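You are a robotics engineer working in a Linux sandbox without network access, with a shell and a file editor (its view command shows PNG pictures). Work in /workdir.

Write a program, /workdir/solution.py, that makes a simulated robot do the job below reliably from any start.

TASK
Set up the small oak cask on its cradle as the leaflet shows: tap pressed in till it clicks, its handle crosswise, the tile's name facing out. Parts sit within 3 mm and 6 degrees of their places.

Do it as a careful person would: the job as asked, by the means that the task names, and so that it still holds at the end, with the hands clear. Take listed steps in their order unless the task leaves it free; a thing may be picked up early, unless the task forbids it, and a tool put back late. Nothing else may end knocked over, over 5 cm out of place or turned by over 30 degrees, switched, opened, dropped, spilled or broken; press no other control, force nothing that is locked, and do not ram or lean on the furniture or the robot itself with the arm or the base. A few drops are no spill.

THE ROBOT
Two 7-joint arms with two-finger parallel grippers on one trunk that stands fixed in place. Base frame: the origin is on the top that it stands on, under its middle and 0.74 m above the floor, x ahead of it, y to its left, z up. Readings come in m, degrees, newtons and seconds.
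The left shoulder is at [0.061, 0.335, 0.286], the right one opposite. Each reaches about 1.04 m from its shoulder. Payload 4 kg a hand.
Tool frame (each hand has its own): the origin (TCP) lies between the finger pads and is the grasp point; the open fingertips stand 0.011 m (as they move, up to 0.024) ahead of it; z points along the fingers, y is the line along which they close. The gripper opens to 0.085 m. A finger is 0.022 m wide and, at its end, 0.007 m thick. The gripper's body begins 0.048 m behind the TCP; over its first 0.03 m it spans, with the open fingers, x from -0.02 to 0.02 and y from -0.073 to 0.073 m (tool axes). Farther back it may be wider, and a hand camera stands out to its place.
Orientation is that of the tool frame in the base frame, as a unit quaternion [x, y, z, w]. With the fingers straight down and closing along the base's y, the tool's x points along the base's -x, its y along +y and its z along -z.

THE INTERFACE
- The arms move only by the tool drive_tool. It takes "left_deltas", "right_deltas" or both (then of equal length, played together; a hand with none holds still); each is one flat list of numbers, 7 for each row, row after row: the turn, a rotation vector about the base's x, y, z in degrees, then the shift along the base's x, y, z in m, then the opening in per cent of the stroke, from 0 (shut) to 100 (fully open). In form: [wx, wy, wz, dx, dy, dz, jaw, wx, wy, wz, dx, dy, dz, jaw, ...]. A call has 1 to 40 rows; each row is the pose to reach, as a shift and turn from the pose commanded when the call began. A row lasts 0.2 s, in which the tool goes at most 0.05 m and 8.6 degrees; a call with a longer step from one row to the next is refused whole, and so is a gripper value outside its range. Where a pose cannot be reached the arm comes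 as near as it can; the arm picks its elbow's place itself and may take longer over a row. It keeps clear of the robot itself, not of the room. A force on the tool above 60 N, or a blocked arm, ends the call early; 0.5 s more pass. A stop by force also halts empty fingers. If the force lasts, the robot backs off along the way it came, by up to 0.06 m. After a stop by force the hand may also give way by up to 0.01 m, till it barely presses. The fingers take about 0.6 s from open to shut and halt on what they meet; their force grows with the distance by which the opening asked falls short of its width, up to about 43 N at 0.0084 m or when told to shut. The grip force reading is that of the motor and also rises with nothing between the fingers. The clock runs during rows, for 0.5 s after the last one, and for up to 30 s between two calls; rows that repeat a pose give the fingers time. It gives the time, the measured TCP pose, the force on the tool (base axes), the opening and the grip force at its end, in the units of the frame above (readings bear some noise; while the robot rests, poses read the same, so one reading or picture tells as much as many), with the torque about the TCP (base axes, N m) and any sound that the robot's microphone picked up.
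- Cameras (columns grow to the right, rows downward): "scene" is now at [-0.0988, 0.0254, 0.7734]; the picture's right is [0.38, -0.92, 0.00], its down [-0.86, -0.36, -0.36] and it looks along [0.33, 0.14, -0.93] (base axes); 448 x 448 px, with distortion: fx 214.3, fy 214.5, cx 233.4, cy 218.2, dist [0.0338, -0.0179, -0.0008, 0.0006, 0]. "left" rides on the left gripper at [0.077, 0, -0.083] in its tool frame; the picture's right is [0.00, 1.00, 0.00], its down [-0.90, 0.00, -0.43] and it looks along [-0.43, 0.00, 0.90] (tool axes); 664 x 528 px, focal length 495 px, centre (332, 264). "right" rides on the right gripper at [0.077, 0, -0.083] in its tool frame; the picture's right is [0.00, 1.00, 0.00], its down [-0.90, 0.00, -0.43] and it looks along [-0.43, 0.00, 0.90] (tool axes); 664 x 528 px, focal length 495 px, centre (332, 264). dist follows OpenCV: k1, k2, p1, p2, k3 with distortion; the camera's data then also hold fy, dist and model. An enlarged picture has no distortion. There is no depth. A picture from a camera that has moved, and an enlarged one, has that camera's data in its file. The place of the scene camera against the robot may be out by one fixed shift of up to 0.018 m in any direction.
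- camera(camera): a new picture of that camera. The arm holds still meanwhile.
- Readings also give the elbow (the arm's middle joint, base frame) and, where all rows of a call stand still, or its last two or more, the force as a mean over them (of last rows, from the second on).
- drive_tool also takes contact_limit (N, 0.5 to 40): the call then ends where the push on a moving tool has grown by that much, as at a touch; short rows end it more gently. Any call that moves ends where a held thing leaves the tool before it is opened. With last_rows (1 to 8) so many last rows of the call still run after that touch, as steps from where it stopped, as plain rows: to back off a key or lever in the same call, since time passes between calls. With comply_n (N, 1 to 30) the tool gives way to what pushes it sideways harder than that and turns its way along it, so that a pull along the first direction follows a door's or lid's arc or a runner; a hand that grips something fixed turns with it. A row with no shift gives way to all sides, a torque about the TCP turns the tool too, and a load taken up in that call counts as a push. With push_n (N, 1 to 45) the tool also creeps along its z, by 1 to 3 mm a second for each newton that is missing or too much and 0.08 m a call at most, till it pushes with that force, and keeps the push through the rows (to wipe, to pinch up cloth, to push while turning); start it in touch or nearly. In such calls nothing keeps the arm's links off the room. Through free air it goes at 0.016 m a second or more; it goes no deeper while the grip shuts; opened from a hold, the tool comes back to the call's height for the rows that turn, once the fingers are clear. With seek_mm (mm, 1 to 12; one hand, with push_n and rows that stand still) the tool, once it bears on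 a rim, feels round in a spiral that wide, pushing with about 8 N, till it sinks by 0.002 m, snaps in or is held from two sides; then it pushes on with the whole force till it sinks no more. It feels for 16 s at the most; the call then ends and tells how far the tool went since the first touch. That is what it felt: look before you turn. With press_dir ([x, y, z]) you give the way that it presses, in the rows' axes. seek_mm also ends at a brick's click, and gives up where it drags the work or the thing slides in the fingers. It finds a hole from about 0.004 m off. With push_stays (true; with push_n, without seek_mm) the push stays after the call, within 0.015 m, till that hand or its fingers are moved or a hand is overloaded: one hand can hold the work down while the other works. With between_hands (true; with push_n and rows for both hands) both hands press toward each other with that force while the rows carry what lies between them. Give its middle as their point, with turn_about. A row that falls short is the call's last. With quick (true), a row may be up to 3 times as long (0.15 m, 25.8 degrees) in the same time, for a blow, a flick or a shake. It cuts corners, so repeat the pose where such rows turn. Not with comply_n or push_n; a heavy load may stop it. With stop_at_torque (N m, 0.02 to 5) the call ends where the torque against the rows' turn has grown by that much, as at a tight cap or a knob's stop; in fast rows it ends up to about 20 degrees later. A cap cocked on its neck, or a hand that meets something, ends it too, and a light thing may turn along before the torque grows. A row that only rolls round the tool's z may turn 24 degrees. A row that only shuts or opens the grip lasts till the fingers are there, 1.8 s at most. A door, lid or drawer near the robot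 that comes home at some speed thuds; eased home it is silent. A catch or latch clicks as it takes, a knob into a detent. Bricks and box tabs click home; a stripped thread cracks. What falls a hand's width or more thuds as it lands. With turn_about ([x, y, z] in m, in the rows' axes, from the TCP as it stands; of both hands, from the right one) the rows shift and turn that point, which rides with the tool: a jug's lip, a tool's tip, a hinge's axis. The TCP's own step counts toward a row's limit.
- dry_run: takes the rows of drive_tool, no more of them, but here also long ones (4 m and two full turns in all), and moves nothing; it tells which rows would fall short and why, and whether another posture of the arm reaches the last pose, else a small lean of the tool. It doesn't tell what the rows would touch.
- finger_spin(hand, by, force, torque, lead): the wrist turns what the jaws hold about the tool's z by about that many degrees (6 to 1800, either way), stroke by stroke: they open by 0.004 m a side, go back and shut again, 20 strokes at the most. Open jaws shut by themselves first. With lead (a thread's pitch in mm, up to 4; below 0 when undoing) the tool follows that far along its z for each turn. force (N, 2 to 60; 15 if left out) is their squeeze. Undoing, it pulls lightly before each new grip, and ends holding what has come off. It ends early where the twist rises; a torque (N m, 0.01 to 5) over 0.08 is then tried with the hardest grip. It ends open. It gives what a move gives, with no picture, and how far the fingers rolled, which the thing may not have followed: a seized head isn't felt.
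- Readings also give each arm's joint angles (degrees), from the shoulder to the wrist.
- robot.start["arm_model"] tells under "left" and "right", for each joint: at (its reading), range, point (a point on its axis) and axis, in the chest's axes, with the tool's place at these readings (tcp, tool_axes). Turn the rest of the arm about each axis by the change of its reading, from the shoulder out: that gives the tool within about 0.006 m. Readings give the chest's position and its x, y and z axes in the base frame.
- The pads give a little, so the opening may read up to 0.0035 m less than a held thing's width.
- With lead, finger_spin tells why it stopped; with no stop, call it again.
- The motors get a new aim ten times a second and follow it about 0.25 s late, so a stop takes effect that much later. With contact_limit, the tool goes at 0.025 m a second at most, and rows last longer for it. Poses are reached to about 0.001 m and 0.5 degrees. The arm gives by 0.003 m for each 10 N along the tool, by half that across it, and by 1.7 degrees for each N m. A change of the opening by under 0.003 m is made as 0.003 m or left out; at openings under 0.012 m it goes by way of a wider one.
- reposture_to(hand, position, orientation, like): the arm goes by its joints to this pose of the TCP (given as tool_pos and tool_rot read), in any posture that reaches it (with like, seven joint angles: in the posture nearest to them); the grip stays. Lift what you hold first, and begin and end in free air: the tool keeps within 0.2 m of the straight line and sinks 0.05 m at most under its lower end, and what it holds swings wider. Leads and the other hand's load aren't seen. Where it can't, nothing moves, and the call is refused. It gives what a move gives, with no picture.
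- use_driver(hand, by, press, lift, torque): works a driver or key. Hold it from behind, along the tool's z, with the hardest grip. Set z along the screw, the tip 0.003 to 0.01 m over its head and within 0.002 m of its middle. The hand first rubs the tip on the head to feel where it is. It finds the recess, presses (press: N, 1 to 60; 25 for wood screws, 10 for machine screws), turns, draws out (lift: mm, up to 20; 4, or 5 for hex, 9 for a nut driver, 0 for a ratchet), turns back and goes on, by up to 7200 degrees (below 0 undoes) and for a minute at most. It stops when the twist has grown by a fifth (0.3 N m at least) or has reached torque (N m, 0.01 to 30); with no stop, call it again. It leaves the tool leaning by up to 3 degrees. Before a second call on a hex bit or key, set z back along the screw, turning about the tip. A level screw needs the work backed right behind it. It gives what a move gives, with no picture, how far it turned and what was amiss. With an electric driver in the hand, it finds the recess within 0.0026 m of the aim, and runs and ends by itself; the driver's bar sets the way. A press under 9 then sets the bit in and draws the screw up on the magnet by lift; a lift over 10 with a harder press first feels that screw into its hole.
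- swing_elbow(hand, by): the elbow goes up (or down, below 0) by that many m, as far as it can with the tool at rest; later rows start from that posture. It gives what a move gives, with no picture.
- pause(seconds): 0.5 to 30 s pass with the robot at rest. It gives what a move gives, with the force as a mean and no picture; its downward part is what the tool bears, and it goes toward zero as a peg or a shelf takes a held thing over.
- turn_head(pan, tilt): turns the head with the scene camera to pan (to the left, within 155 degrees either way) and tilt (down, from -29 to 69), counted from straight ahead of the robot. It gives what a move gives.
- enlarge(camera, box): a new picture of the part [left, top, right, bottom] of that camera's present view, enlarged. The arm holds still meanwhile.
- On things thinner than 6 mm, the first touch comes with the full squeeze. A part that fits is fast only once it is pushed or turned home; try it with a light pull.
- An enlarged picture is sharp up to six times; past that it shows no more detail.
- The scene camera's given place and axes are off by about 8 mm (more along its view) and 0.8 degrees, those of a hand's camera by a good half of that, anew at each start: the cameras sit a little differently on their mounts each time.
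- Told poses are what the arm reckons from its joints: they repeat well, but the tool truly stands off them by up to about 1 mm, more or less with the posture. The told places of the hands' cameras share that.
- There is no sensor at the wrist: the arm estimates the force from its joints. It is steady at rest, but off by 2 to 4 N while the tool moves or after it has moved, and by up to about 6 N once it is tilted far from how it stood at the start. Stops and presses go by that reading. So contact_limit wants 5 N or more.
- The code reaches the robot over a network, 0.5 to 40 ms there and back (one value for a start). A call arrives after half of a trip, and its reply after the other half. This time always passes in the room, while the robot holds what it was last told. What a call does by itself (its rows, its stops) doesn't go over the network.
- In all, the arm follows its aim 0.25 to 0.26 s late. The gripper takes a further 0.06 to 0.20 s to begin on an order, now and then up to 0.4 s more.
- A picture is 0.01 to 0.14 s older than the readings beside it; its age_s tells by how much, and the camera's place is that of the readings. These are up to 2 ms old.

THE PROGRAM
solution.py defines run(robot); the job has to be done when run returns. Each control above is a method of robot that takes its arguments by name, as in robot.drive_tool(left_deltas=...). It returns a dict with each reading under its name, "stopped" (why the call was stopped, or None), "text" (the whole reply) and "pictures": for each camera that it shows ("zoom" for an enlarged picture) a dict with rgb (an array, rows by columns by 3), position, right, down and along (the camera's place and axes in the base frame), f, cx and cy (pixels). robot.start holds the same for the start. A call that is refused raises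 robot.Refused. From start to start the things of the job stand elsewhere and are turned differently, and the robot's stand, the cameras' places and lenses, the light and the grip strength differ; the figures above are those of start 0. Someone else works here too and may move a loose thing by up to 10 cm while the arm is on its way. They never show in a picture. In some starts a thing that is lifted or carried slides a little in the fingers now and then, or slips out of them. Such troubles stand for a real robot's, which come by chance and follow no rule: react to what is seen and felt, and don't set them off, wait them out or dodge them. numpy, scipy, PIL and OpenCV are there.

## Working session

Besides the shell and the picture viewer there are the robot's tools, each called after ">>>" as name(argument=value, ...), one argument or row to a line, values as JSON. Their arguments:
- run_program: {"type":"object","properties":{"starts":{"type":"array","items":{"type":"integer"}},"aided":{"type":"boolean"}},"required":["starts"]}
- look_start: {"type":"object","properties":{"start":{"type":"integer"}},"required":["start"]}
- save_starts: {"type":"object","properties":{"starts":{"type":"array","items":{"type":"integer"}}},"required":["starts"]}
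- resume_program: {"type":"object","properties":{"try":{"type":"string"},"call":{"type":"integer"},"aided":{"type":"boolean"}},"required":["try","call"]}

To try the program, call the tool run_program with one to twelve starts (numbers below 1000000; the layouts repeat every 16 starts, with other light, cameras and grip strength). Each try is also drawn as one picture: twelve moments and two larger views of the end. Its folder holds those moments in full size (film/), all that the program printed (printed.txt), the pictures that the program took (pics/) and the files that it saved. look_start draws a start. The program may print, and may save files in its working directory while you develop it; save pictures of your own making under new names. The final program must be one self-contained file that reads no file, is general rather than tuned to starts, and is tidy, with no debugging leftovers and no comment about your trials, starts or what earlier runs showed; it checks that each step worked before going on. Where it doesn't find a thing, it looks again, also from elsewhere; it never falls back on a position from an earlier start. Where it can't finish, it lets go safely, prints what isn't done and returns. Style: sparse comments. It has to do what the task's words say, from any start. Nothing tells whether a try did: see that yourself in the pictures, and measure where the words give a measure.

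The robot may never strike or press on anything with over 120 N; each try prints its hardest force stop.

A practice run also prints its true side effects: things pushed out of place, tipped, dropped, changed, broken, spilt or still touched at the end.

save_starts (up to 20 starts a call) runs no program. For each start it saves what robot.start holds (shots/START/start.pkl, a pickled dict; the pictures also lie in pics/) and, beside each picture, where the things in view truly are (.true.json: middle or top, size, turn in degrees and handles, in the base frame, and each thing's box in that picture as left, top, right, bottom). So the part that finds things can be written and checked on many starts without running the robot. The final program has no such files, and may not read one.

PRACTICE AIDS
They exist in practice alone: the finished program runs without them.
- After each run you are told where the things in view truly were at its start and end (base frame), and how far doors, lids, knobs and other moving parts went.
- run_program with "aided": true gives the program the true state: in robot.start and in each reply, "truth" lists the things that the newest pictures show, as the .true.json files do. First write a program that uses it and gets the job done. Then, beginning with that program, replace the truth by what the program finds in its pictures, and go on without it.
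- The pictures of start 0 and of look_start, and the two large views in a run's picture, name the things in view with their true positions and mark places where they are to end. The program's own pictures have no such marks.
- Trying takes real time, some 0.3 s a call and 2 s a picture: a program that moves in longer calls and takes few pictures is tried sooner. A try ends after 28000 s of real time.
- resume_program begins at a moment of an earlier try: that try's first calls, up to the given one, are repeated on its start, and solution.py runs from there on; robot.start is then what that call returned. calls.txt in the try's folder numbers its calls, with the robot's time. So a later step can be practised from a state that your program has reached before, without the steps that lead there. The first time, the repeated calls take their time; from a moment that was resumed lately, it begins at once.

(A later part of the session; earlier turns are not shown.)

```bash
cd /workdir && cat src/00_geom.py src/10_shape.py src/20_parts.py
```

```text
"""Sets up the table cask: tile, cup, cask, tap, handle, bung and vent peg, in the leaflet's order."""
from contextlib import suppress
from dataclasses import dataclass
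from functools import cached_property
from operator import itemgetter

import cv2
import numpy as np
from scipy.spatial import cKDTree
from scipy.spatial.transform import Rotation

MM = 0.001
EX, EY, EZ = np.eye(3)


class Trouble(Exception):
    """A step that could not be finished; lost is a part that has to be looked for again."""
    lost = None


class Missing(Trouble):
    def __init__(self, part):
        super().__init__(f'the {part.name} is not where it was expected')
        self.lost = None if part.held else part


# ---------------------------------------------------------------- poses

def unit(v):
    v = np.asarray(v, float)
    return v / np.linalg.norm(v, axis=-1, keepdims=True)


def pose(R=None, p=(0, 0, 0)):
    T = np.eye(4)
    T[:3, :3] = np.eye(3) if R is None else R
    T[:3, 3] = p
    return T


def shift(*p):
    return pose(None, np.ravel(p))


def turn(axis, degrees):
    return pose(Rotation.from_rotvec(unit(axis) * degrees, degrees=True).as_matrix())


def twist(v):
    return pose(Rotation.from_rotvec(v[3:]).as_matrix(), v[:3])


def untwist(T):
    return np.r_[T[:3, 3], Rotation.from_matrix(T[:3, :3]).as_rotvec()]


def inv(T):
    return pose(T[:3, :3].T, -T[:3, :3].T @ T[:3, 3])


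def adjoint(T):
    R = T[:3, :3]
    return np.block([[R, np.cross(T[:3, 3], R.T).T], [0 * R, R]])


def carry(T, P):
    return np.asarray(P, float) @ T[:3, :3].T + T[:3, 3]


def frame(z, x, p=(0, 0, 0)):
    z = unit(z)
    x = unit(x - z * np.dot(x, z))
    return pose(np.column_stack([x, np.cross(z, x), z]), p)


def flat(x, y, yaw=0.0, z=0.0):
    return shift(x, y, z) @ turn(EZ, yaw)


def yaw_of(T):
    return np.degrees(np.arctan2(T[1, 0], T[0, 0]))


def angle(a, b):
    return np.degrees(np.arccos(np.clip(unit(a) @ unit(b), -1, 1)))


def apart(A, B):
    """Distance (m) and angle (degrees) between two poses."""
    v = untwist(inv(A) @ B)
    return np.linalg.norm(v[:3]), np.degrees(np.linalg.norm(v[3:]))


def between(A, B, t):
    w = Rotation.from_matrix(B[:3, :3] @ A[:3, :3].T).as_rotvec()
    return pose(Rotation.from_rotvec(w * t).as_matrix() @ A[:3, :3], A[:3, 3] + t * (B[:3, 3] - A[:3, 3]))


def interpolate(way, step, swing):
    """Poses along way, at most step (m) and swing (degrees) apart, and closer at either end."""
    marks = np.r_[0, np.cumsum([max(d / step, a / swing, 1e-6) for d, a in map(apart, way, way[1:])])]
    speed = np.ones(int(np.ceil(marks[-1])) + 2 * (marks[-1] > 1))
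    speed[[0, -1]] = 0.5
    rows = []
    for s in np.interp(np.cumsum(speed) / speed.sum() * marks[-1], marks, range(len(way))):
        i = min(int(s), len(way) - 2)
        rows.append(between(way[i], way[i + 1], s - i))
    return rows


# ---------------------------------------------------------------- shapes (sizes in mm)

class Shape:
    """A part's edges and volume, in its own frame."""

    def __init__(self, spacing):
        self.spacing = spacing
        self.curves, self.cones, self.solids, self.hollows = [], [], [], []

    def count(self, length):
        return max(2, int(length / self.spacing))

    def path(self, *corners, closed=False):
        corners = np.array(corners + corners[:1] * closed, float)
        for a, b in zip(corners, corners[1:]):
            n = self.count(np.linalg.norm(b - a))
            P = a + np.linspace(0, 1, 2 * n + 1)[1::2, None] * (b - a)
            self.curves.append((P * MM, np.tile(unit(b - a), (n, 1))))

    def arc(self, at, radius, height, first=0, last=360):
        n = self.count(radius * np.radians(last - first))
        a = np.radians(np.linspace(first, last, 2 * n + 1)[1::2])
        P = np.c_[radius * np.cos(a), radius * np.sin(a), np.full(n, height)]
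        self.curves.append((carry(at, P * MM), np.c_[-np.sin(a), np.cos(a), 0 * a] @ at[:3, :3].T))

    def prism(self, outline, low, high, at=np.eye(4), hollow=False, edges='lhs'):
        """A convex outline (anticlockwise) drawn out along z; edges at its low and high end and its sides."""
        xy = np.array(outline, float)
        normal = unit(np.roll(xy, -1, 0) - xy) @ [[0, -1], [1, 0]]
        reach = (normal * xy).sum(1)

        def depth(P):
            Q = carry(inv(at), P) / MM
            return np.minimum((reach - Q[:, :2] @ normal.T).min(1), np.minimum(Q[:, 2] - low, high - Q[:, 2]))

        (self.hollows if hollow else self.solids).append(depth)
        ends = [carry(at, np.c_[xy, np.full(len(xy), z)] * MM) / MM for z in (low, high)]
        for key, end in zip('lh', ends):
            if key in edges:
                self.path(*end, closed=True)
        if 's' in edges:
            for a, b in zip(*ends):
                self.path(a, b)

    def box(self, x, y, z, **how):
        self.prism([(x[0], y[0]), (x[1], y[0]), (x[1], y[1]), (x[0], y[1])], *z, **how)

    def lathe(self, profile, rings=(), at=np.eye(4), hollow=False):
        """A profile of (radius, height) turned about z; rings are the corners that show as circles."""
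        r, z = np.array(profile, float).T

        def depth(P):
            Q = carry(inv(at), P) / MM
            side = np.interp(Q[:, 2], z, r) - np.hypot(Q[:, 0], Q[:, 1])
            return np.minimum(side, np.minimum(Q[:, 2] - z[0], z[-1] - Q[:, 2]))

        (self.hollows if hollow else self.solids).append(depth)
        for i in rings:
            self.arc(at, r[i], z[i])
        for i in range(len(r) - 1):
            if not hollow and z[i + 1] - z[i] > 1.5:
                n = self.count(z[i + 1] - z[i])
                self.cones.append((at, r[i] * MM, z[i] * MM, r[i + 1] * MM, z[i + 1] * MM, n))

    def depth(self, P):
        """How many mm each point lies inside the part; below 0 outside."""
        d = np.max([f(P) for f in self.solids], axis=0)
        for f in self.hollows:
            d = np.minimum(d, -f(P))
        return d

    def edges(self, eye):
        """Points and directions of the creases, and of the outline as it is seen from eye."""
        curves = list(self.curves)
        for at, r0, z0, r1, z1, n in self.cones:
            e = carry(inv(at), eye)
            cosine = (r0 + (r1 - r0) / (z1 - z0) * (e[2] - z0)) / max(np.hypot(e[0], e[1]), 1e-6)
            if abs(cosine) < 0.97:
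                for a in np.arctan2(e[1], e[0]) + np.arccos(cosine) * np.array([1, -1]):
                    A, B = carry(at, [[r * np.cos(a), r * np.sin(a), z] for r, z in ((r0, z0), (r1, z1))])
                    curves.append((A + np.linspace(0, 1, 2 * n + 1)[1::2, None] * (B - A), np.tile(unit(B - A), (n, 1))))
        return np.vstack([c[0] for c in curves]), np.vstack([c[1] for c in curves])

    def finish(self):
        P = np.vstack([self.edges(eye)[0] for eye in (EX + 0.1 * EY, EY + 0.1 * EZ, EZ + 0.1 * EX)])
        self.low, self.high = P.min(0) - 0.004, P.max(0) + 0.004
        return self

    def hides(self, eye, P):
        """Which points the part hides from eye."""
        ray = unit(eye - P)
        with np.errstate(divide='ignore', invalid='ignore'):
            bounds = (np.array([self.low, self.high])[:, None] - P) / ray
        near = np.maximum(np.nanmax(bounds.min(0), axis=1), 0.0008)
        far = np.minimum(np.nanmin(bounds.max(0), axis=1), np.linalg.norm(eye - P, axis=1))
        hidden = far > near
        if hidden.any():
            t = near[hidden, None] + (far - near)[hidden, None] * np.linspace(0, 1, 32) ** 2
            Q = P[hidden, None] + t[..., None] * ray[hidden, None]
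            hidden[hidden] = (self.depth(Q.reshape(-1, 3)).reshape(t.shape) > 0.15).any(1)
        return hidden


ALONG_X = frame(EX, EY)
ALONG_Y = frame(EY, EZ)


# ---------------------------------------------------------------- the parts, as the leaflet draws them

def cradle_shape():
    """Origin: the bench under the seated cask's middle; x to the slot, y to the ring."""
    s = Shape(5)
    s.box((-60.5, 101.5), (-94, 159.8), (0, 10.8))
    s.box((78.1, 97.9), (-35.8, 35.8), (10.8, 24), edges='hs')
    s.box((-5.3, 5.3), (-36, 36), (10.8, 40.5), edges='h')
    saddle = shift(0, 0, 0.1185) @ ALONG_Y
    s.lathe([(60, -60), (60, 60)], at=saddle, hollow=True)
    for near, far in ((36, 50), (-50, -36)):
        s.box((-56, 56), (near, far), (10.8, 83), edges='s')
        for side in (1, -1):
            s.path((48 * side, near, 83), (56 * side, near, 83), (56 * side, far, 83), (48 * side, far, 83))
        for y in (near, far):
            s.arc(saddle, 60, y, 128, 232)
    s.spacing = 3
    s.box((83.2, 92.8), (-29, 29), (10.8, 24.01), hollow=True, edges='h')
    for radius in (24.4, 28.2):
        s.arc(shift(0, 0.1163, 0), radius, 15.5)
    return s.finish()


def belly(y):
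    return 62 - 10.1 * (y / 80) ** 2


def cask_shape():
    """Origin: its middle; y to the tap hole, z to the bung hole."""
    s = Shape(5)
    s.lathe([(belly(y), y) for y in np.linspace(-80, 80, 11)], (0, 10), ALONG_Y)
    for y in (22, 32, 62, 75, -22, -32, -62, -75):
        s.arc(ALONG_Y, belly(y) + 0.3, y)
    s.lathe([(44.8, 65.7), (44.8, 80), (44.8, 120)], (0, 1), ALONG_Y, True)
    s.lathe([(44.8, -120), (44.8, -80), (44.8, -65.7)], (1, 2), ALONG_Y, True)
    s.spacing = 1.5
    s.arc(np.eye(4), 11, 61.6)
    s.arc(shift(0, 0, -0.0265) @ ALONG_Y, 7.4, 65.7)
    return s.finish()


def holder_shape(length):
    s = Shape(5)
    s.box((-length / 2, length / 2), (-35, 35), (0, 24))
    return s.finish()


def tile_shape():
    """Origin: the middle of its foot; the name faces -y."""
    s = Shape(2)
    s.prism([(0, -26.8), (1.8, -28.1), (40, -28.1), (40, 28.1), (1.8, 28.1), (0, 26.8)], -4.05, 4.05, ALONG_Y)
    return s.finish()


def cup_shape():
    s = Shape(3)
    s.lathe([(21.4, 0), (23.8, 3.2), (23.9, 6.9), (28, 30)], (0, 1, 2, 3))
    s.lathe([(19.5, 5.5), (24.4, 30.01)], (0, 1), hollow=True)
    return s.finish()


def tap_shape():
    """Origin: the middle of its block; x to the tip, z to the handle's hole."""
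    s = Shape(2)
    s.box((-12, 12.5), (-11.8, 11.8), (-12, 11.4))
    s.lathe([(10.2, 12.5), (9.1, 42.3), (10.9, 46.7), (10.9, 50.8), (7.3, 50.81), (7.3, 64.7), (5.6, 68.9)], (3, 6), ALONG_X)
    s.lathe([(5, -28), (5, -12)], (0,))
    s.spacing = 1.2
    s.lathe([(5.4, -6.3), (5.4, 10.5), (5.9, 11.41)], (0, 2), hollow=True)
    return s.finish()


def handle_shape():
    """Origin: its foot; the bar runs along y."""
    s = Shape(2)
    half = [(8, 22), (19, 30), (19, 40), (15, 44)]
    s.prism(half + [(-y, z) for y, z in half[::-1]], -5, 5, ALONG_X)
    s.lathe([(3.7, 0), (5.2, 3.1), (5.2, 22)], (0,))
    return s.finish()


def bung_shape():
    s = Shape(2)
    s.lathe([(8.5, 0), (10.6, 4.3), (10.6, 16), (13.6, 23.3), (13.6, 34)], (0, 3, 4))
    s.spacing = 1.2
    s.arc(np.eye(4), 4.4, 34)
    return s.finish()


def peg_shape():
    s = Shape(1.2)
    s.lathe([(1.95, 0), (3.2, 3.3), (3.2, 18.5), (6.35, 24), (6.35, 36), (4, 39)], (0, 5))
    return s.finish()


def fingertip(width):
    """How far the fingertips stand ahead of the TCP at this opening (both in m)."""
    def rise(w):
        return np.sqrt(0.057 ** 2 - (w / 2 - 0.005) ** 2)

    return 0.0111 + 0.0116 * (rise(width) - rise(0.085)) / (rise(0) - rise(0.085))


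def fingers(width):
    s = Shape(1.5)
    tip = fingertip(width) / MM
    for side in (1, -1):
        pad, seam, back = side * (width / MM / 2 + np.array([0.05, 1.55, 6.65]))
        s.path((11, seam, tip - 4.7), (11, seam, tip - 37.5), (11, back, tip - 37.5), (11, back, tip - 4.7))
        s.path((9.55, pad, tip - 1.4), (9.55, back, tip - 1.4))
        if width > 0.03:
            s.path((6.3, pad, tip), (-6.3, pad, tip))
            s.path((-11, pad, tip - 4.7), (-11, pad, tip - 30))
        s.box((-11, 11), sorted((pad, back)), (tip - 37.5, tip - 3), edges='')
        s.box((-8, 8), sorted((pad, back)), (tip - 37.5, tip), edges='')
        s.box((-7, 7), sorted((pad + 3 * side, pad + 16 * side)), (tip - 70, tip - 13), edges='')
    s.low, s.high = np.array([-0.012, -0.065, -0.06]), np.array([0.012, 0.065, 0.026])
    return s
```

```bash
cd /workdir && cat src/30_fit.py src/35_find.py src/40_arm.py
```

```text
# ---------------------------------------------------------------- fitting shapes to pictures

CAMERA = frame([-np.sin(np.radians(25.5)), 0, np.cos(np.radians(25.5))], EY, [0.077, 0, -0.083])


class Body:
    """Something with a pose to be found: T is the estimate, drawn toward prior by sigma (mm, degrees).

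    All three count in the frame of its parent: another body, a hand, or None for the base.
    """

    def __init__(self, shape, T, sigma=(1,) * 6, parent=None):
        self.shape = shape
        self.expect(parent, T, sigma)

    def expect(self, parent, T, sigma):
        self.parent, self.T, self.prior = parent, T, T
        self.sigma = np.r_[np.array(sigma[:3]) * MM, np.radians(sigma[3:])]

    @property
    def place(self):
        return self.parent.place @ self.T if self.parent else self.T

    @property
    def chain(self):
        return [*self.parent.chain, self] if isinstance(self.parent, Body) else [self]


class View:
    """One picture with its camera; mount is the camera's error on its mount, slack the arm's at this pose."""

    def __init__(self, picture, hand):
        self.rgb = np.ascontiguousarray(picture['rgb'][..., :3])
        self.soft = cv2.GaussianBlur(self.rgb.astype(np.float32), (0, 0), 0.7)
        self.f, self.centre = picture['f'], np.array([picture['cx'], picture['cy']]) - 0.5
        axes = np.column_stack([picture[k] for k in ('right', 'down', 'along')])
        self.told = pose(Rotation.from_matrix(axes).as_matrix(), picture['position'])
        self.hand, self.mount = hand, hand.mount
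        self.slack = Body(None, np.eye(4), (0.6, 0.6, 0.6, 0.12, 0.12, 0.12))
        self.fingers = Body(fingers(hand.width), np.eye(4), parent=hand)

    @property
    def tool(self):
        return self.told @ self.slack.T @ inv(CAMERA)

    @property
    def camera(self):
        return self.told @ self.slack.T @ self.mount.T

    def seen(self, body):
        """The body's pose in the camera's frame."""
        if body.parent is self.hand:
            return inv(self.camera) @ self.tool @ body.T
        return inv(self.camera) @ body.place

    def pixels(self, Q):
        return self.f * Q[..., :2] / np.maximum(Q[..., 2:], 1e-3) + self.centre

    def project(self, P):
        return self.pixels(carry(inv(self.camera), P))

    def inside(self, uv, border=3):
        return ((uv > border) & (uv < np.array(self.rgb.shape[1::-1]) - 1 - border)).all(-1)

    def outline(self, body, others=(), whole=False):
        """The body's visible edge points: in its frame, in the picture, their normals there, and how much each tells.

        All tell alike, but on a held part as much as they move when that slides, and less where they crowd together.
        """
        M = self.seen(body)
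        P, D = body.shape.edges(inv(M)[:3, 3])
        Q = carry(M, P)
        keep = (whole | self.inside(self.pixels(Q))) & (Q[:, 2] > 0.03)
        for other in {body} if whole and body.parent is not self.hand else {body, self.fingers, *others}:
            back = inv(self.seen(other))
            keep[keep] = ~other.shape.hides(back[:3, 3], carry(back, Q[keep]))
        P, Q, D = P[keep], Q[keep], D[keep] @ M[:3, :3].T
        uv = self.pixels(Q)
        along = self.pixels(Q + 1e-4 * D) - uv
        spread = np.linalg.norm(along, axis=1) * Q[:, 2] / (1e-4 * self.f)
        P, Q, uv, along, spread = (values[spread > 0.2] for values in (P, Q, uv, along, spread))
        normal = unit(along) @ [[0, 1], [-1, 0]]
        if body.parent is not self.hand:
            return P, uv, normal, np.ones(len(P))
        g = np.c_[normal, -(normal * Q[:, :2]).sum(1) / Q[:, 2]] @ CAMERA[:3, :3].T
        return P, uv, normal, (np.hypot(g[:, 0], g[:, 2]) + 0.1) * spread

    def profiles(self, uv, normal, steps):
        """Colours across each edge point."""
        grid = uv[:, None] + steps[:, None] * normal[:, None]
        side = 1.3 * normal[:, None, ::-1] * [1, -1]
        maps = [(grid + k * side).astype(np.float32) for k in (-1, 0, 1)]
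        return sum(cv2.remap(self.soft, m, None, cv2.INTER_LINEAR, borderMode=cv2.BORDER_REPLICATE) for m in maps) / 3

    @cached_property
    def warmth(self):
        """How much redder than the bench each pixel is."""
        ratio = np.log((self.soft[..., 0] + 4) / (self.soft[..., 2] + 4))
        pale = ratio[(ratio > -0.15) & (ratio < 0.55) & (self.soft[..., 1] > 0.5 * np.median(self.soft[..., 1]))]
        return cv2.blur(ratio - (np.median(pale) if pale.size else 0.25), (3, 3))

    @cached_property
    def ridges(self):
        """For eight directions, how clear an edge passes near each pixel."""
        gx, gy = (cv2.Sobel(np.sqrt(self.soft), cv2.CV_32F, *d, scale=1 / 8) for d in ((1, 0), (0, 1)))
        a, b = (gx * gx - gy * gy).sum(2), 2 * (gx * gy).sum(2)
        size = np.hypot(a, b) + 1e-9
        clear = size / (size + 0.2 ** 2)
        turns = np.arange(8) * np.pi / 4
        maps = [(clear * np.maximum((a * np.cos(t) + b * np.sin(t)) / size, 0) ** 2).astype(np.float32) for t in turns]
        return np.array([cv2.GaussianBlur(cv2.dilate(m, np.ones((5, 5))), (0, 0), 1.5) for m in maps])

    def sample(self, image, uv, *layer):
        u, v = np.moveaxis(np.clip(np.rint(uv).astype(int), 0, np.array(self.rgb.shape[1::-1]) - 1), -1, 0)
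        return image[(*layer, v, u)]

    def rate(self, body, shifts, points=80):
        """How well the body's edges would agree for each of these shifts (camera axes)."""
        M = self.seen(body)
        P, _, normal, telling = self.outline(body, whole=True)
        if len(P) < 12:
            return np.zeros(len(shifts))
        total = telling.cumsum()
        some = np.searchsorted(total, (np.arange(points) + 0.5) / points * total[-1])
        layer = np.rint(np.arctan2(normal[some, 1], normal[some, 0]) * 8 / np.pi).astype(int) % 8
        uv = self.pixels(carry(M, P[some]) + shifts[:, None])
        return np.where(self.inside(uv), self.sample(self.ridges, uv, layer), 0.25).mean(1)

    def edges_near(self, uv, normal, reach):
        """For each point, the offset of the likeliest edge within reach (pixels) and how clear it is, 0 to 1."""
        steps = np.arange(-2 * int(reach) - 3, 2 * int(reach) + 4) / 2
        colour = self.profiles(uv, normal, steps)
        slope = np.linalg.norm(colour[:, 2:] - colour[:, :-2], axis=2)
        before, here, after = slope[:, :-2], slope[:, 1:-1], slope[:, 2:]
        score = np.sqrt(here) * ((here >= before) & (here > after)) * np.exp(-(steps[2:-2] / reach) ** 2)
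        at = np.arange(len(uv)), score.argmax(1)
        bend = np.minimum(before[at] - 2 * here[at] + after[at], -1e-6)
        offset = steps[2:-2][at[1]] + np.clip(0.25 * (before[at] - after[at]) / bend, -0.25, 0.25)
        contrast = here[at] * np.sqrt(110 / (colour[:, 2:-2][at].mean(1) + 10))
        return offset, np.clip((contrast - 4) / 12, 0, 1) * (score[at] > 0)


def crowded(uv, normal):
    """Points with another edge of the model close beside them."""
    pairs = cKDTree(uv).query_pairs(5.0, output_type='ndarray')
    i, j = pairs.T
    across = np.abs(((uv[j] - uv[i]) * normal[i]).sum(1))
    close = (across > 1.0) & (across < 3.5) & (np.abs((normal[i] * normal[j]).sum(1)) > 0.9)
    return np.isin(np.arange(len(uv)), pairs[close])


def match(view, body, others, reach):
    P, uv, normal, _ = view.outline(body, others)
    if len(P) < 6:
        return None
    offset, clear = view.edges_near(uv, normal, reach)
    weight = clear * np.where(crowded(uv, normal), 0.15, 1)
    return P, uv + offset[:, None] * normal, normal, weight * min(1, 120 / max(weight.sum(), 1))


def linearise(view, body, P, target, normal):
    """Errors of matched points in pixels, and their slopes for a motion of the body and of the camera."""
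    M = view.seen(body)
    Q = carry(M, P)
    error = ((target - view.pixels(Q)) * normal).sum(1)
    g = view.f / Q[:, 2:] * np.c_[normal, -(normal * Q[:, :2]).sum(1) / Q[:, 2]]
    own = g @ M[:3, :3]
    return error, np.c_[own, np.cross(P, own)], -np.c_[g, np.cross(Q, g)]


def fit(pairs, free, others=(), reaches=(8, 5, 3, 2)):
    """Moves the free bodies (parts, mounts, slacks) till the edges agree for each pair of view and body."""
    column = {body: slice(6 * i, 6 * i + 6) for i, body in enumerate(free)}
    size = 6 * len(column)
    for reach in reaches:
        found = [(view, body, match(view, body, others, reach)) for view, body in pairs]
        for scale in (0.6 * reach, 0.35 * reach, 0.25 * reach):
            H, b = np.zeros((size, size)), np.zeros(size)
            for body, c in column.items():
                root = np.kron(np.eye(2), body.T[:3, :3]) / body.sigma[:, None]
                H[c, c] += root.T @ root
                b[c] += root.T @ root @ untwist(inv(body.T) @ body.prior)
            for view, body, matched in found:
                if matched is None:
                    continue
                error, by_body, by_camera = linearise(view, body, *matched[:3])
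                weight = matched[3] / (1 + (error / scale) ** 2) ** 2
                J = np.zeros((len(error), size))
                slopes = {link: by_body @ adjoint(inv(body.place) @ link.place) for link in body.chain}
                slopes.update({view.mount: by_camera, view.slack: by_camera * (body.parent is not view.hand)})
                for what in slopes.keys() & column.keys():
                    J[:, column[what]] = slopes[what]
                H += J.T @ (J * weight[:, None])
                b += J.T @ (weight * error)
            step = np.linalg.solve(H, b)
            for body, c in column.items():
                body.T = body.T @ twist(step[c])


def agreement(view, body, others=()):
    """The share of the body's visible edge points that lie on an edge of the picture."""
    _, uv, normal, telling = view.outline(body, others)
    if len(uv) < 12:
        return 0.0
    offset, clear = view.edges_near(uv, normal, 3)
    return np.average((np.abs(offset) < 1.3) & (clear > 0.1), weights=telling)


# ---------------------------------------------------------------- finding things

HELD = (0.6, 0.3, 1.2, 1, 1.2, 1)


def grid(*axes):
    return np.stack(np.meshgrid(*axes, indexing='ij'), -1).reshape(-1, len(axes))


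def seat_camera(view):
    """Finds the camera's place on its mount from the fingers in the picture."""
    steps = np.arange(-14, 14.1, 0.8) * MM
    shifts = grid(steps, steps, steps)
    view.mount.T = shift(-shifts[view.rate(view.fingers, shifts, 60).argmax()])
    fit([(view, view.fingers)], [view.mount], reaches=(4, 3, 2))


def lock_on(view, body, others):
    """Fits one body from where it is expected, else from the best start nearby; gives its agreement."""
    def settle(T, reaches):
        body.T = T
        fit([(view, body)], [body], others, reaches)
        return agreement(view, body, others), body.T

    expected = body.T
    best = settle(expected, (8, 5, 3))
    if best[0] < 0.8:
        body.T = expected
        steps = np.arange(-0.012, 0.012, 0.003 * max(view.seen(body)[2, 3], 0.1))
        shifts = grid(steps, steps, [0])
        starts = [shift(shifts[view.rate(body, shifts).argmax()] @ view.seen(body)[:3, :3])]
        starts += [turn(axis, degrees) for axis in np.eye(3)[body.sigma[3:] > 0.1] for degrees in (-8, 8)]
        score, T = max((settle(expected @ start, (5, 3, 3)) for start in starts), key=itemgetter(0))
        if score > best[0] + 0.12:
            best = score, T
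    body.T = best[1]
    return best[0]


def follow_slide(view, body, others):
    """Fits a held part, which may have slid between the pads, most likely straight down; gives its agreement."""
    expected, down = body.T, -view.tool[2, :3]

    def doubt(shifts, degrees):
        sunk = np.maximum(shifts @ down, 0)
        return 20 * np.linalg.norm(shifts - np.multiply.outer(sunk, down), axis=-1) + 3 * sunk + degrees / 70

    def settle(T):
        body.expect(view.hand, T, HELD)
        fit([(view, body)], [body], others, (4, 3, 2))
        moved, score = body.T @ inv(expected), agreement(view, body, others)
        return score - doubt(moved[:3, 3], apart(moved, np.eye(4))[1]), score, body.T

    shifts, guesses = grid(np.arange(-15, 15, 0.6), [0], np.arange(-5, 22, 0.6)) * MM, []
    for tilt in range(-16, 17, 2):
        body.T = turn(EY, tilt) @ expected
        rating = view.rate(body, shifts @ CAMERA[:3, :3]) - doubt(shifts, abs(tilt)) / 2
        guesses.append((rating.max(), shift(shifts[rating.argmax()]) @ body.T))
    starts = [expected, *(T for _, T in sorted(guesses, key=itemgetter(0))[-5:])]
    _, score, T = max(map(settle, starts), key=itemgetter(0))
    body.expect(view.hand, T, HELD)
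    return score


def follow_sag(view, body, others):
    """Fits a part that hangs from the other hand, and may have swung down about its own x; gives its agreement."""
    expected, results = body.T, []
    for degrees in range(0, -20, -6):
        body.T = body.prior = turn(expected[:3, 0], degrees) @ expected
        results.append((lock_on(view, body, others), body.T))
        if results[-1][0] > 0.75:
            break
    score, body.T = max(results, key=itemgetter(0))
    body.prior = body.T
    return score


def search(view, part, rests, centre, radius, others=()):
    """Looks for a part in one of its rest poses within radius of centre; gives its agreement and pose."""
    steps = np.arange(-radius, radius, 0.005 * view.camera[2, 3] + 0.0005)
    spots = grid(centre[0] + steps, centre[1] + steps, [0])
    middle = (part.shape.low + part.shape.high) / 2
    uv = view.project(spots + carry(rests[0], middle) * EZ)
    tinted = cv2.blur(((view.warmth > part.warmth[0]) & (view.warmth < part.warmth[1])).astype(np.float32), (15, 15))
    spots = spots[view.inside(uv) & (view.sample(tinted, uv) > 0.2)]
    trial, guesses = Body(part.shape, np.eye(4)), []
    cells = np.floor((spots[:, :2] - centre[:2]) / 0.2 + 0.5)
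    for cell in np.unique(cells, axis=0):
        near = spots[(cells == cell).all(1)]
        mean = near.mean(0)
        for rest in rests:
            trial.T = shift(mean - carry(rest, middle) * [1, 1, 0]) @ rest
            rating = view.rate(trial, (near - mean) @ view.camera[:3, :3], 60)
            guesses.append((rating.max(), shift(near[rating.argmax()] - mean) @ trial.T))
    results = []
    for _, T in sorted(guesses, key=itemgetter(0))[-8:]:
        trial.expect(None, T, (5, 5, 2, 1, 1, 5))
        fit([(view, trial)], [trial], others, (8, 5, 3))
        shown = len(view.outline(trial, others)[0]) / max(len(view.outline(trial, whole=True)[0]), 1)
        results.append((agreement(view, trial, others) * min(1, shown / 0.8), trial.T))
    return max(results, key=itemgetter(0), default=(0.0, None))


def printed(view, tile):
    """Whether the tile's -y face, which the view has to show, bears the name."""
    face = grid(np.arange(-20, 20, 0.5), [-4.05], np.arange(15, 33, 0.5)) * MM
    dark, light = np.percentile(view.sample(view.soft[..., 1], view.project(carry(tile.place, face))), (5, 80))
    return dark < 0.82 * light


def turned(rest, step, span=360, middle=0):
    return [turn(EZ, middle + yaw) @ rest for yaw in np.arange(-span / 2, span / 2, step)]


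# ---------------------------------------------------------------- arms

def hover(side, lean=0.0, at=(0, 0, 0)):
    """A downward tool pose with the camera toward azimuth side; lean tips the wrist toward the camera's side."""
    return shift(at) @ turn(EZ, side) @ turn(EY, lean) @ turn(EX, 180)


def gaze(target, distance, side, slant=0.0):
    """The tool pose whose camera looks at target from azimuth side, slant degrees off the vertical."""
    T = hover(side, slant - 25.5)
    camera = T @ CAMERA
    return shift(target - distance * camera[:3, 2] - camera[:3, 3]) @ T


def back(T, distance):
    return T @ shift(0, 0, -distance)


def above(T, height):
    return shift(0, 0, height) @ T


def euler(order, angles):
    return Rotation.from_euler(order, angles).as_matrix()


class Arm:
    """An arm's joint angles in closed form, good to a few degrees."""
    SWIVELS = np.radians(np.arange(-90, 91, 10))

    def __init__(self, start, name):
        model = start['arm_model'][name]
        points = np.array(model['point']) @ start['chest axes'] + start['chest position']
        self.shoulder = np.r_[points[0, :2], points[1, 2]]
        self.upper, self.fore = np.linalg.norm(points[[3, 5]] - points[[1, 3]], axis=1)
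        self.reach = np.linalg.norm(np.subtract(model['tcp'], model['point'][5]))
        self.low, self.high = np.array(model['range']).T
        self.inward = 0.18 if name == 'left' else 0.4
        up = np.sign(model['axis'][0][2])
        self.signs = np.array([up, 1, -up, 1, -up, 1, -up])

    def postures(self, T):
        """Joint angles for each swivel of the elbow and either wrist flip, and the degrees left to the nearest limit.

        An elbow that swings in toward the other arm counts as at a limit.
        """
        wrist = back(T, self.reach)[:3, 3] - self.shoulder
        span = np.clip(np.linalg.norm(wrist), 0.12, self.upper + self.fore - 1e-4)
        line = unit(wrist)
        along = (span ** 2 + self.upper ** 2 - self.fore ** 2) / (2 * span)
        up = unit(EZ - line * line[2])
        round_ = np.outer(np.cos(self.SWIVELS), up) + np.outer(np.sin(self.SWIVELS), np.cross(line, up))
        elbow = along * line + np.sqrt(self.upper ** 2 - along ** 2) * round_
        q = np.zeros((len(elbow), 7))
        q[:, 0], q[:, 1] = np.arctan2(elbow[:, 1], elbow[:, 0]), np.arccos(elbow[:, 2] / self.upper)
        behind = elbow[:, :2] @ wrist[:2] < 0
        q[behind, 0] += np.pi
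        q[behind, 1] *= -1
        fore = np.einsum('nji,nj->ni', euler('ZY', q[:, :2]), unit(span * line - elbow))
        q[:, 2], q[:, 3] = np.arctan2(fore[:, 1], fore[:, 0]), np.arccos(fore[:, 2])
        rest = (euler('ZY', q[:, :2]) @ euler('ZY', q[:, 2:4])).transpose(0, 2, 1) @ T[:3, :3] @ np.diag([-1, -1, 1])
        q[:, 4], q[:, 5] = np.arctan2(rest[:, 1, 2], rest[:, 0, 2]), np.arccos(np.clip(rest[:, 2, 2], -1, 1))
        q[:, 6] = np.arctan2(rest[:, 2, 1], -rest[:, 2, 0])
        flipped = q * [1, 1, 1, 1, 1, -1, 1] + np.pi * np.array([0, 0, 0, 0, 1, 0, 1])
        q = (np.degrees(np.vstack([q, flipped])) * self.signs + 180) % 360 - 180
        margin = np.minimum(q - self.low, self.high - q)
        margin[:, 3] = np.minimum(2 * margin[:, 3], q[:, 3] - 15)
        aside = self.inward + np.sign(self.shoulder[1]) * elbow[:, 1]
        return q, np.minimum(margin.min(1), np.tile(3 + 500 * aside, 2))

    def follow(self, path):
        """The best posture to begin a chain of poses with, and its worth: below -50 where it cannot be followed."""
        q, margin = map(np.array, zip(*(self.postures(T) for T in path)))
        torn = (np.abs(np.diff(q, axis=0)) > 170).any((0, 2))
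        least = margin.min(0) - 3
        worth = np.minimum(least, 15) - 100 * (torn | (least < 0))
        worth -= np.tile(np.abs(np.degrees(self.SWIVELS)), 2) / 4 + 0.02 * np.abs(q[0, :, 4])
        return q[0, worth.argmax()], worth.max()
```

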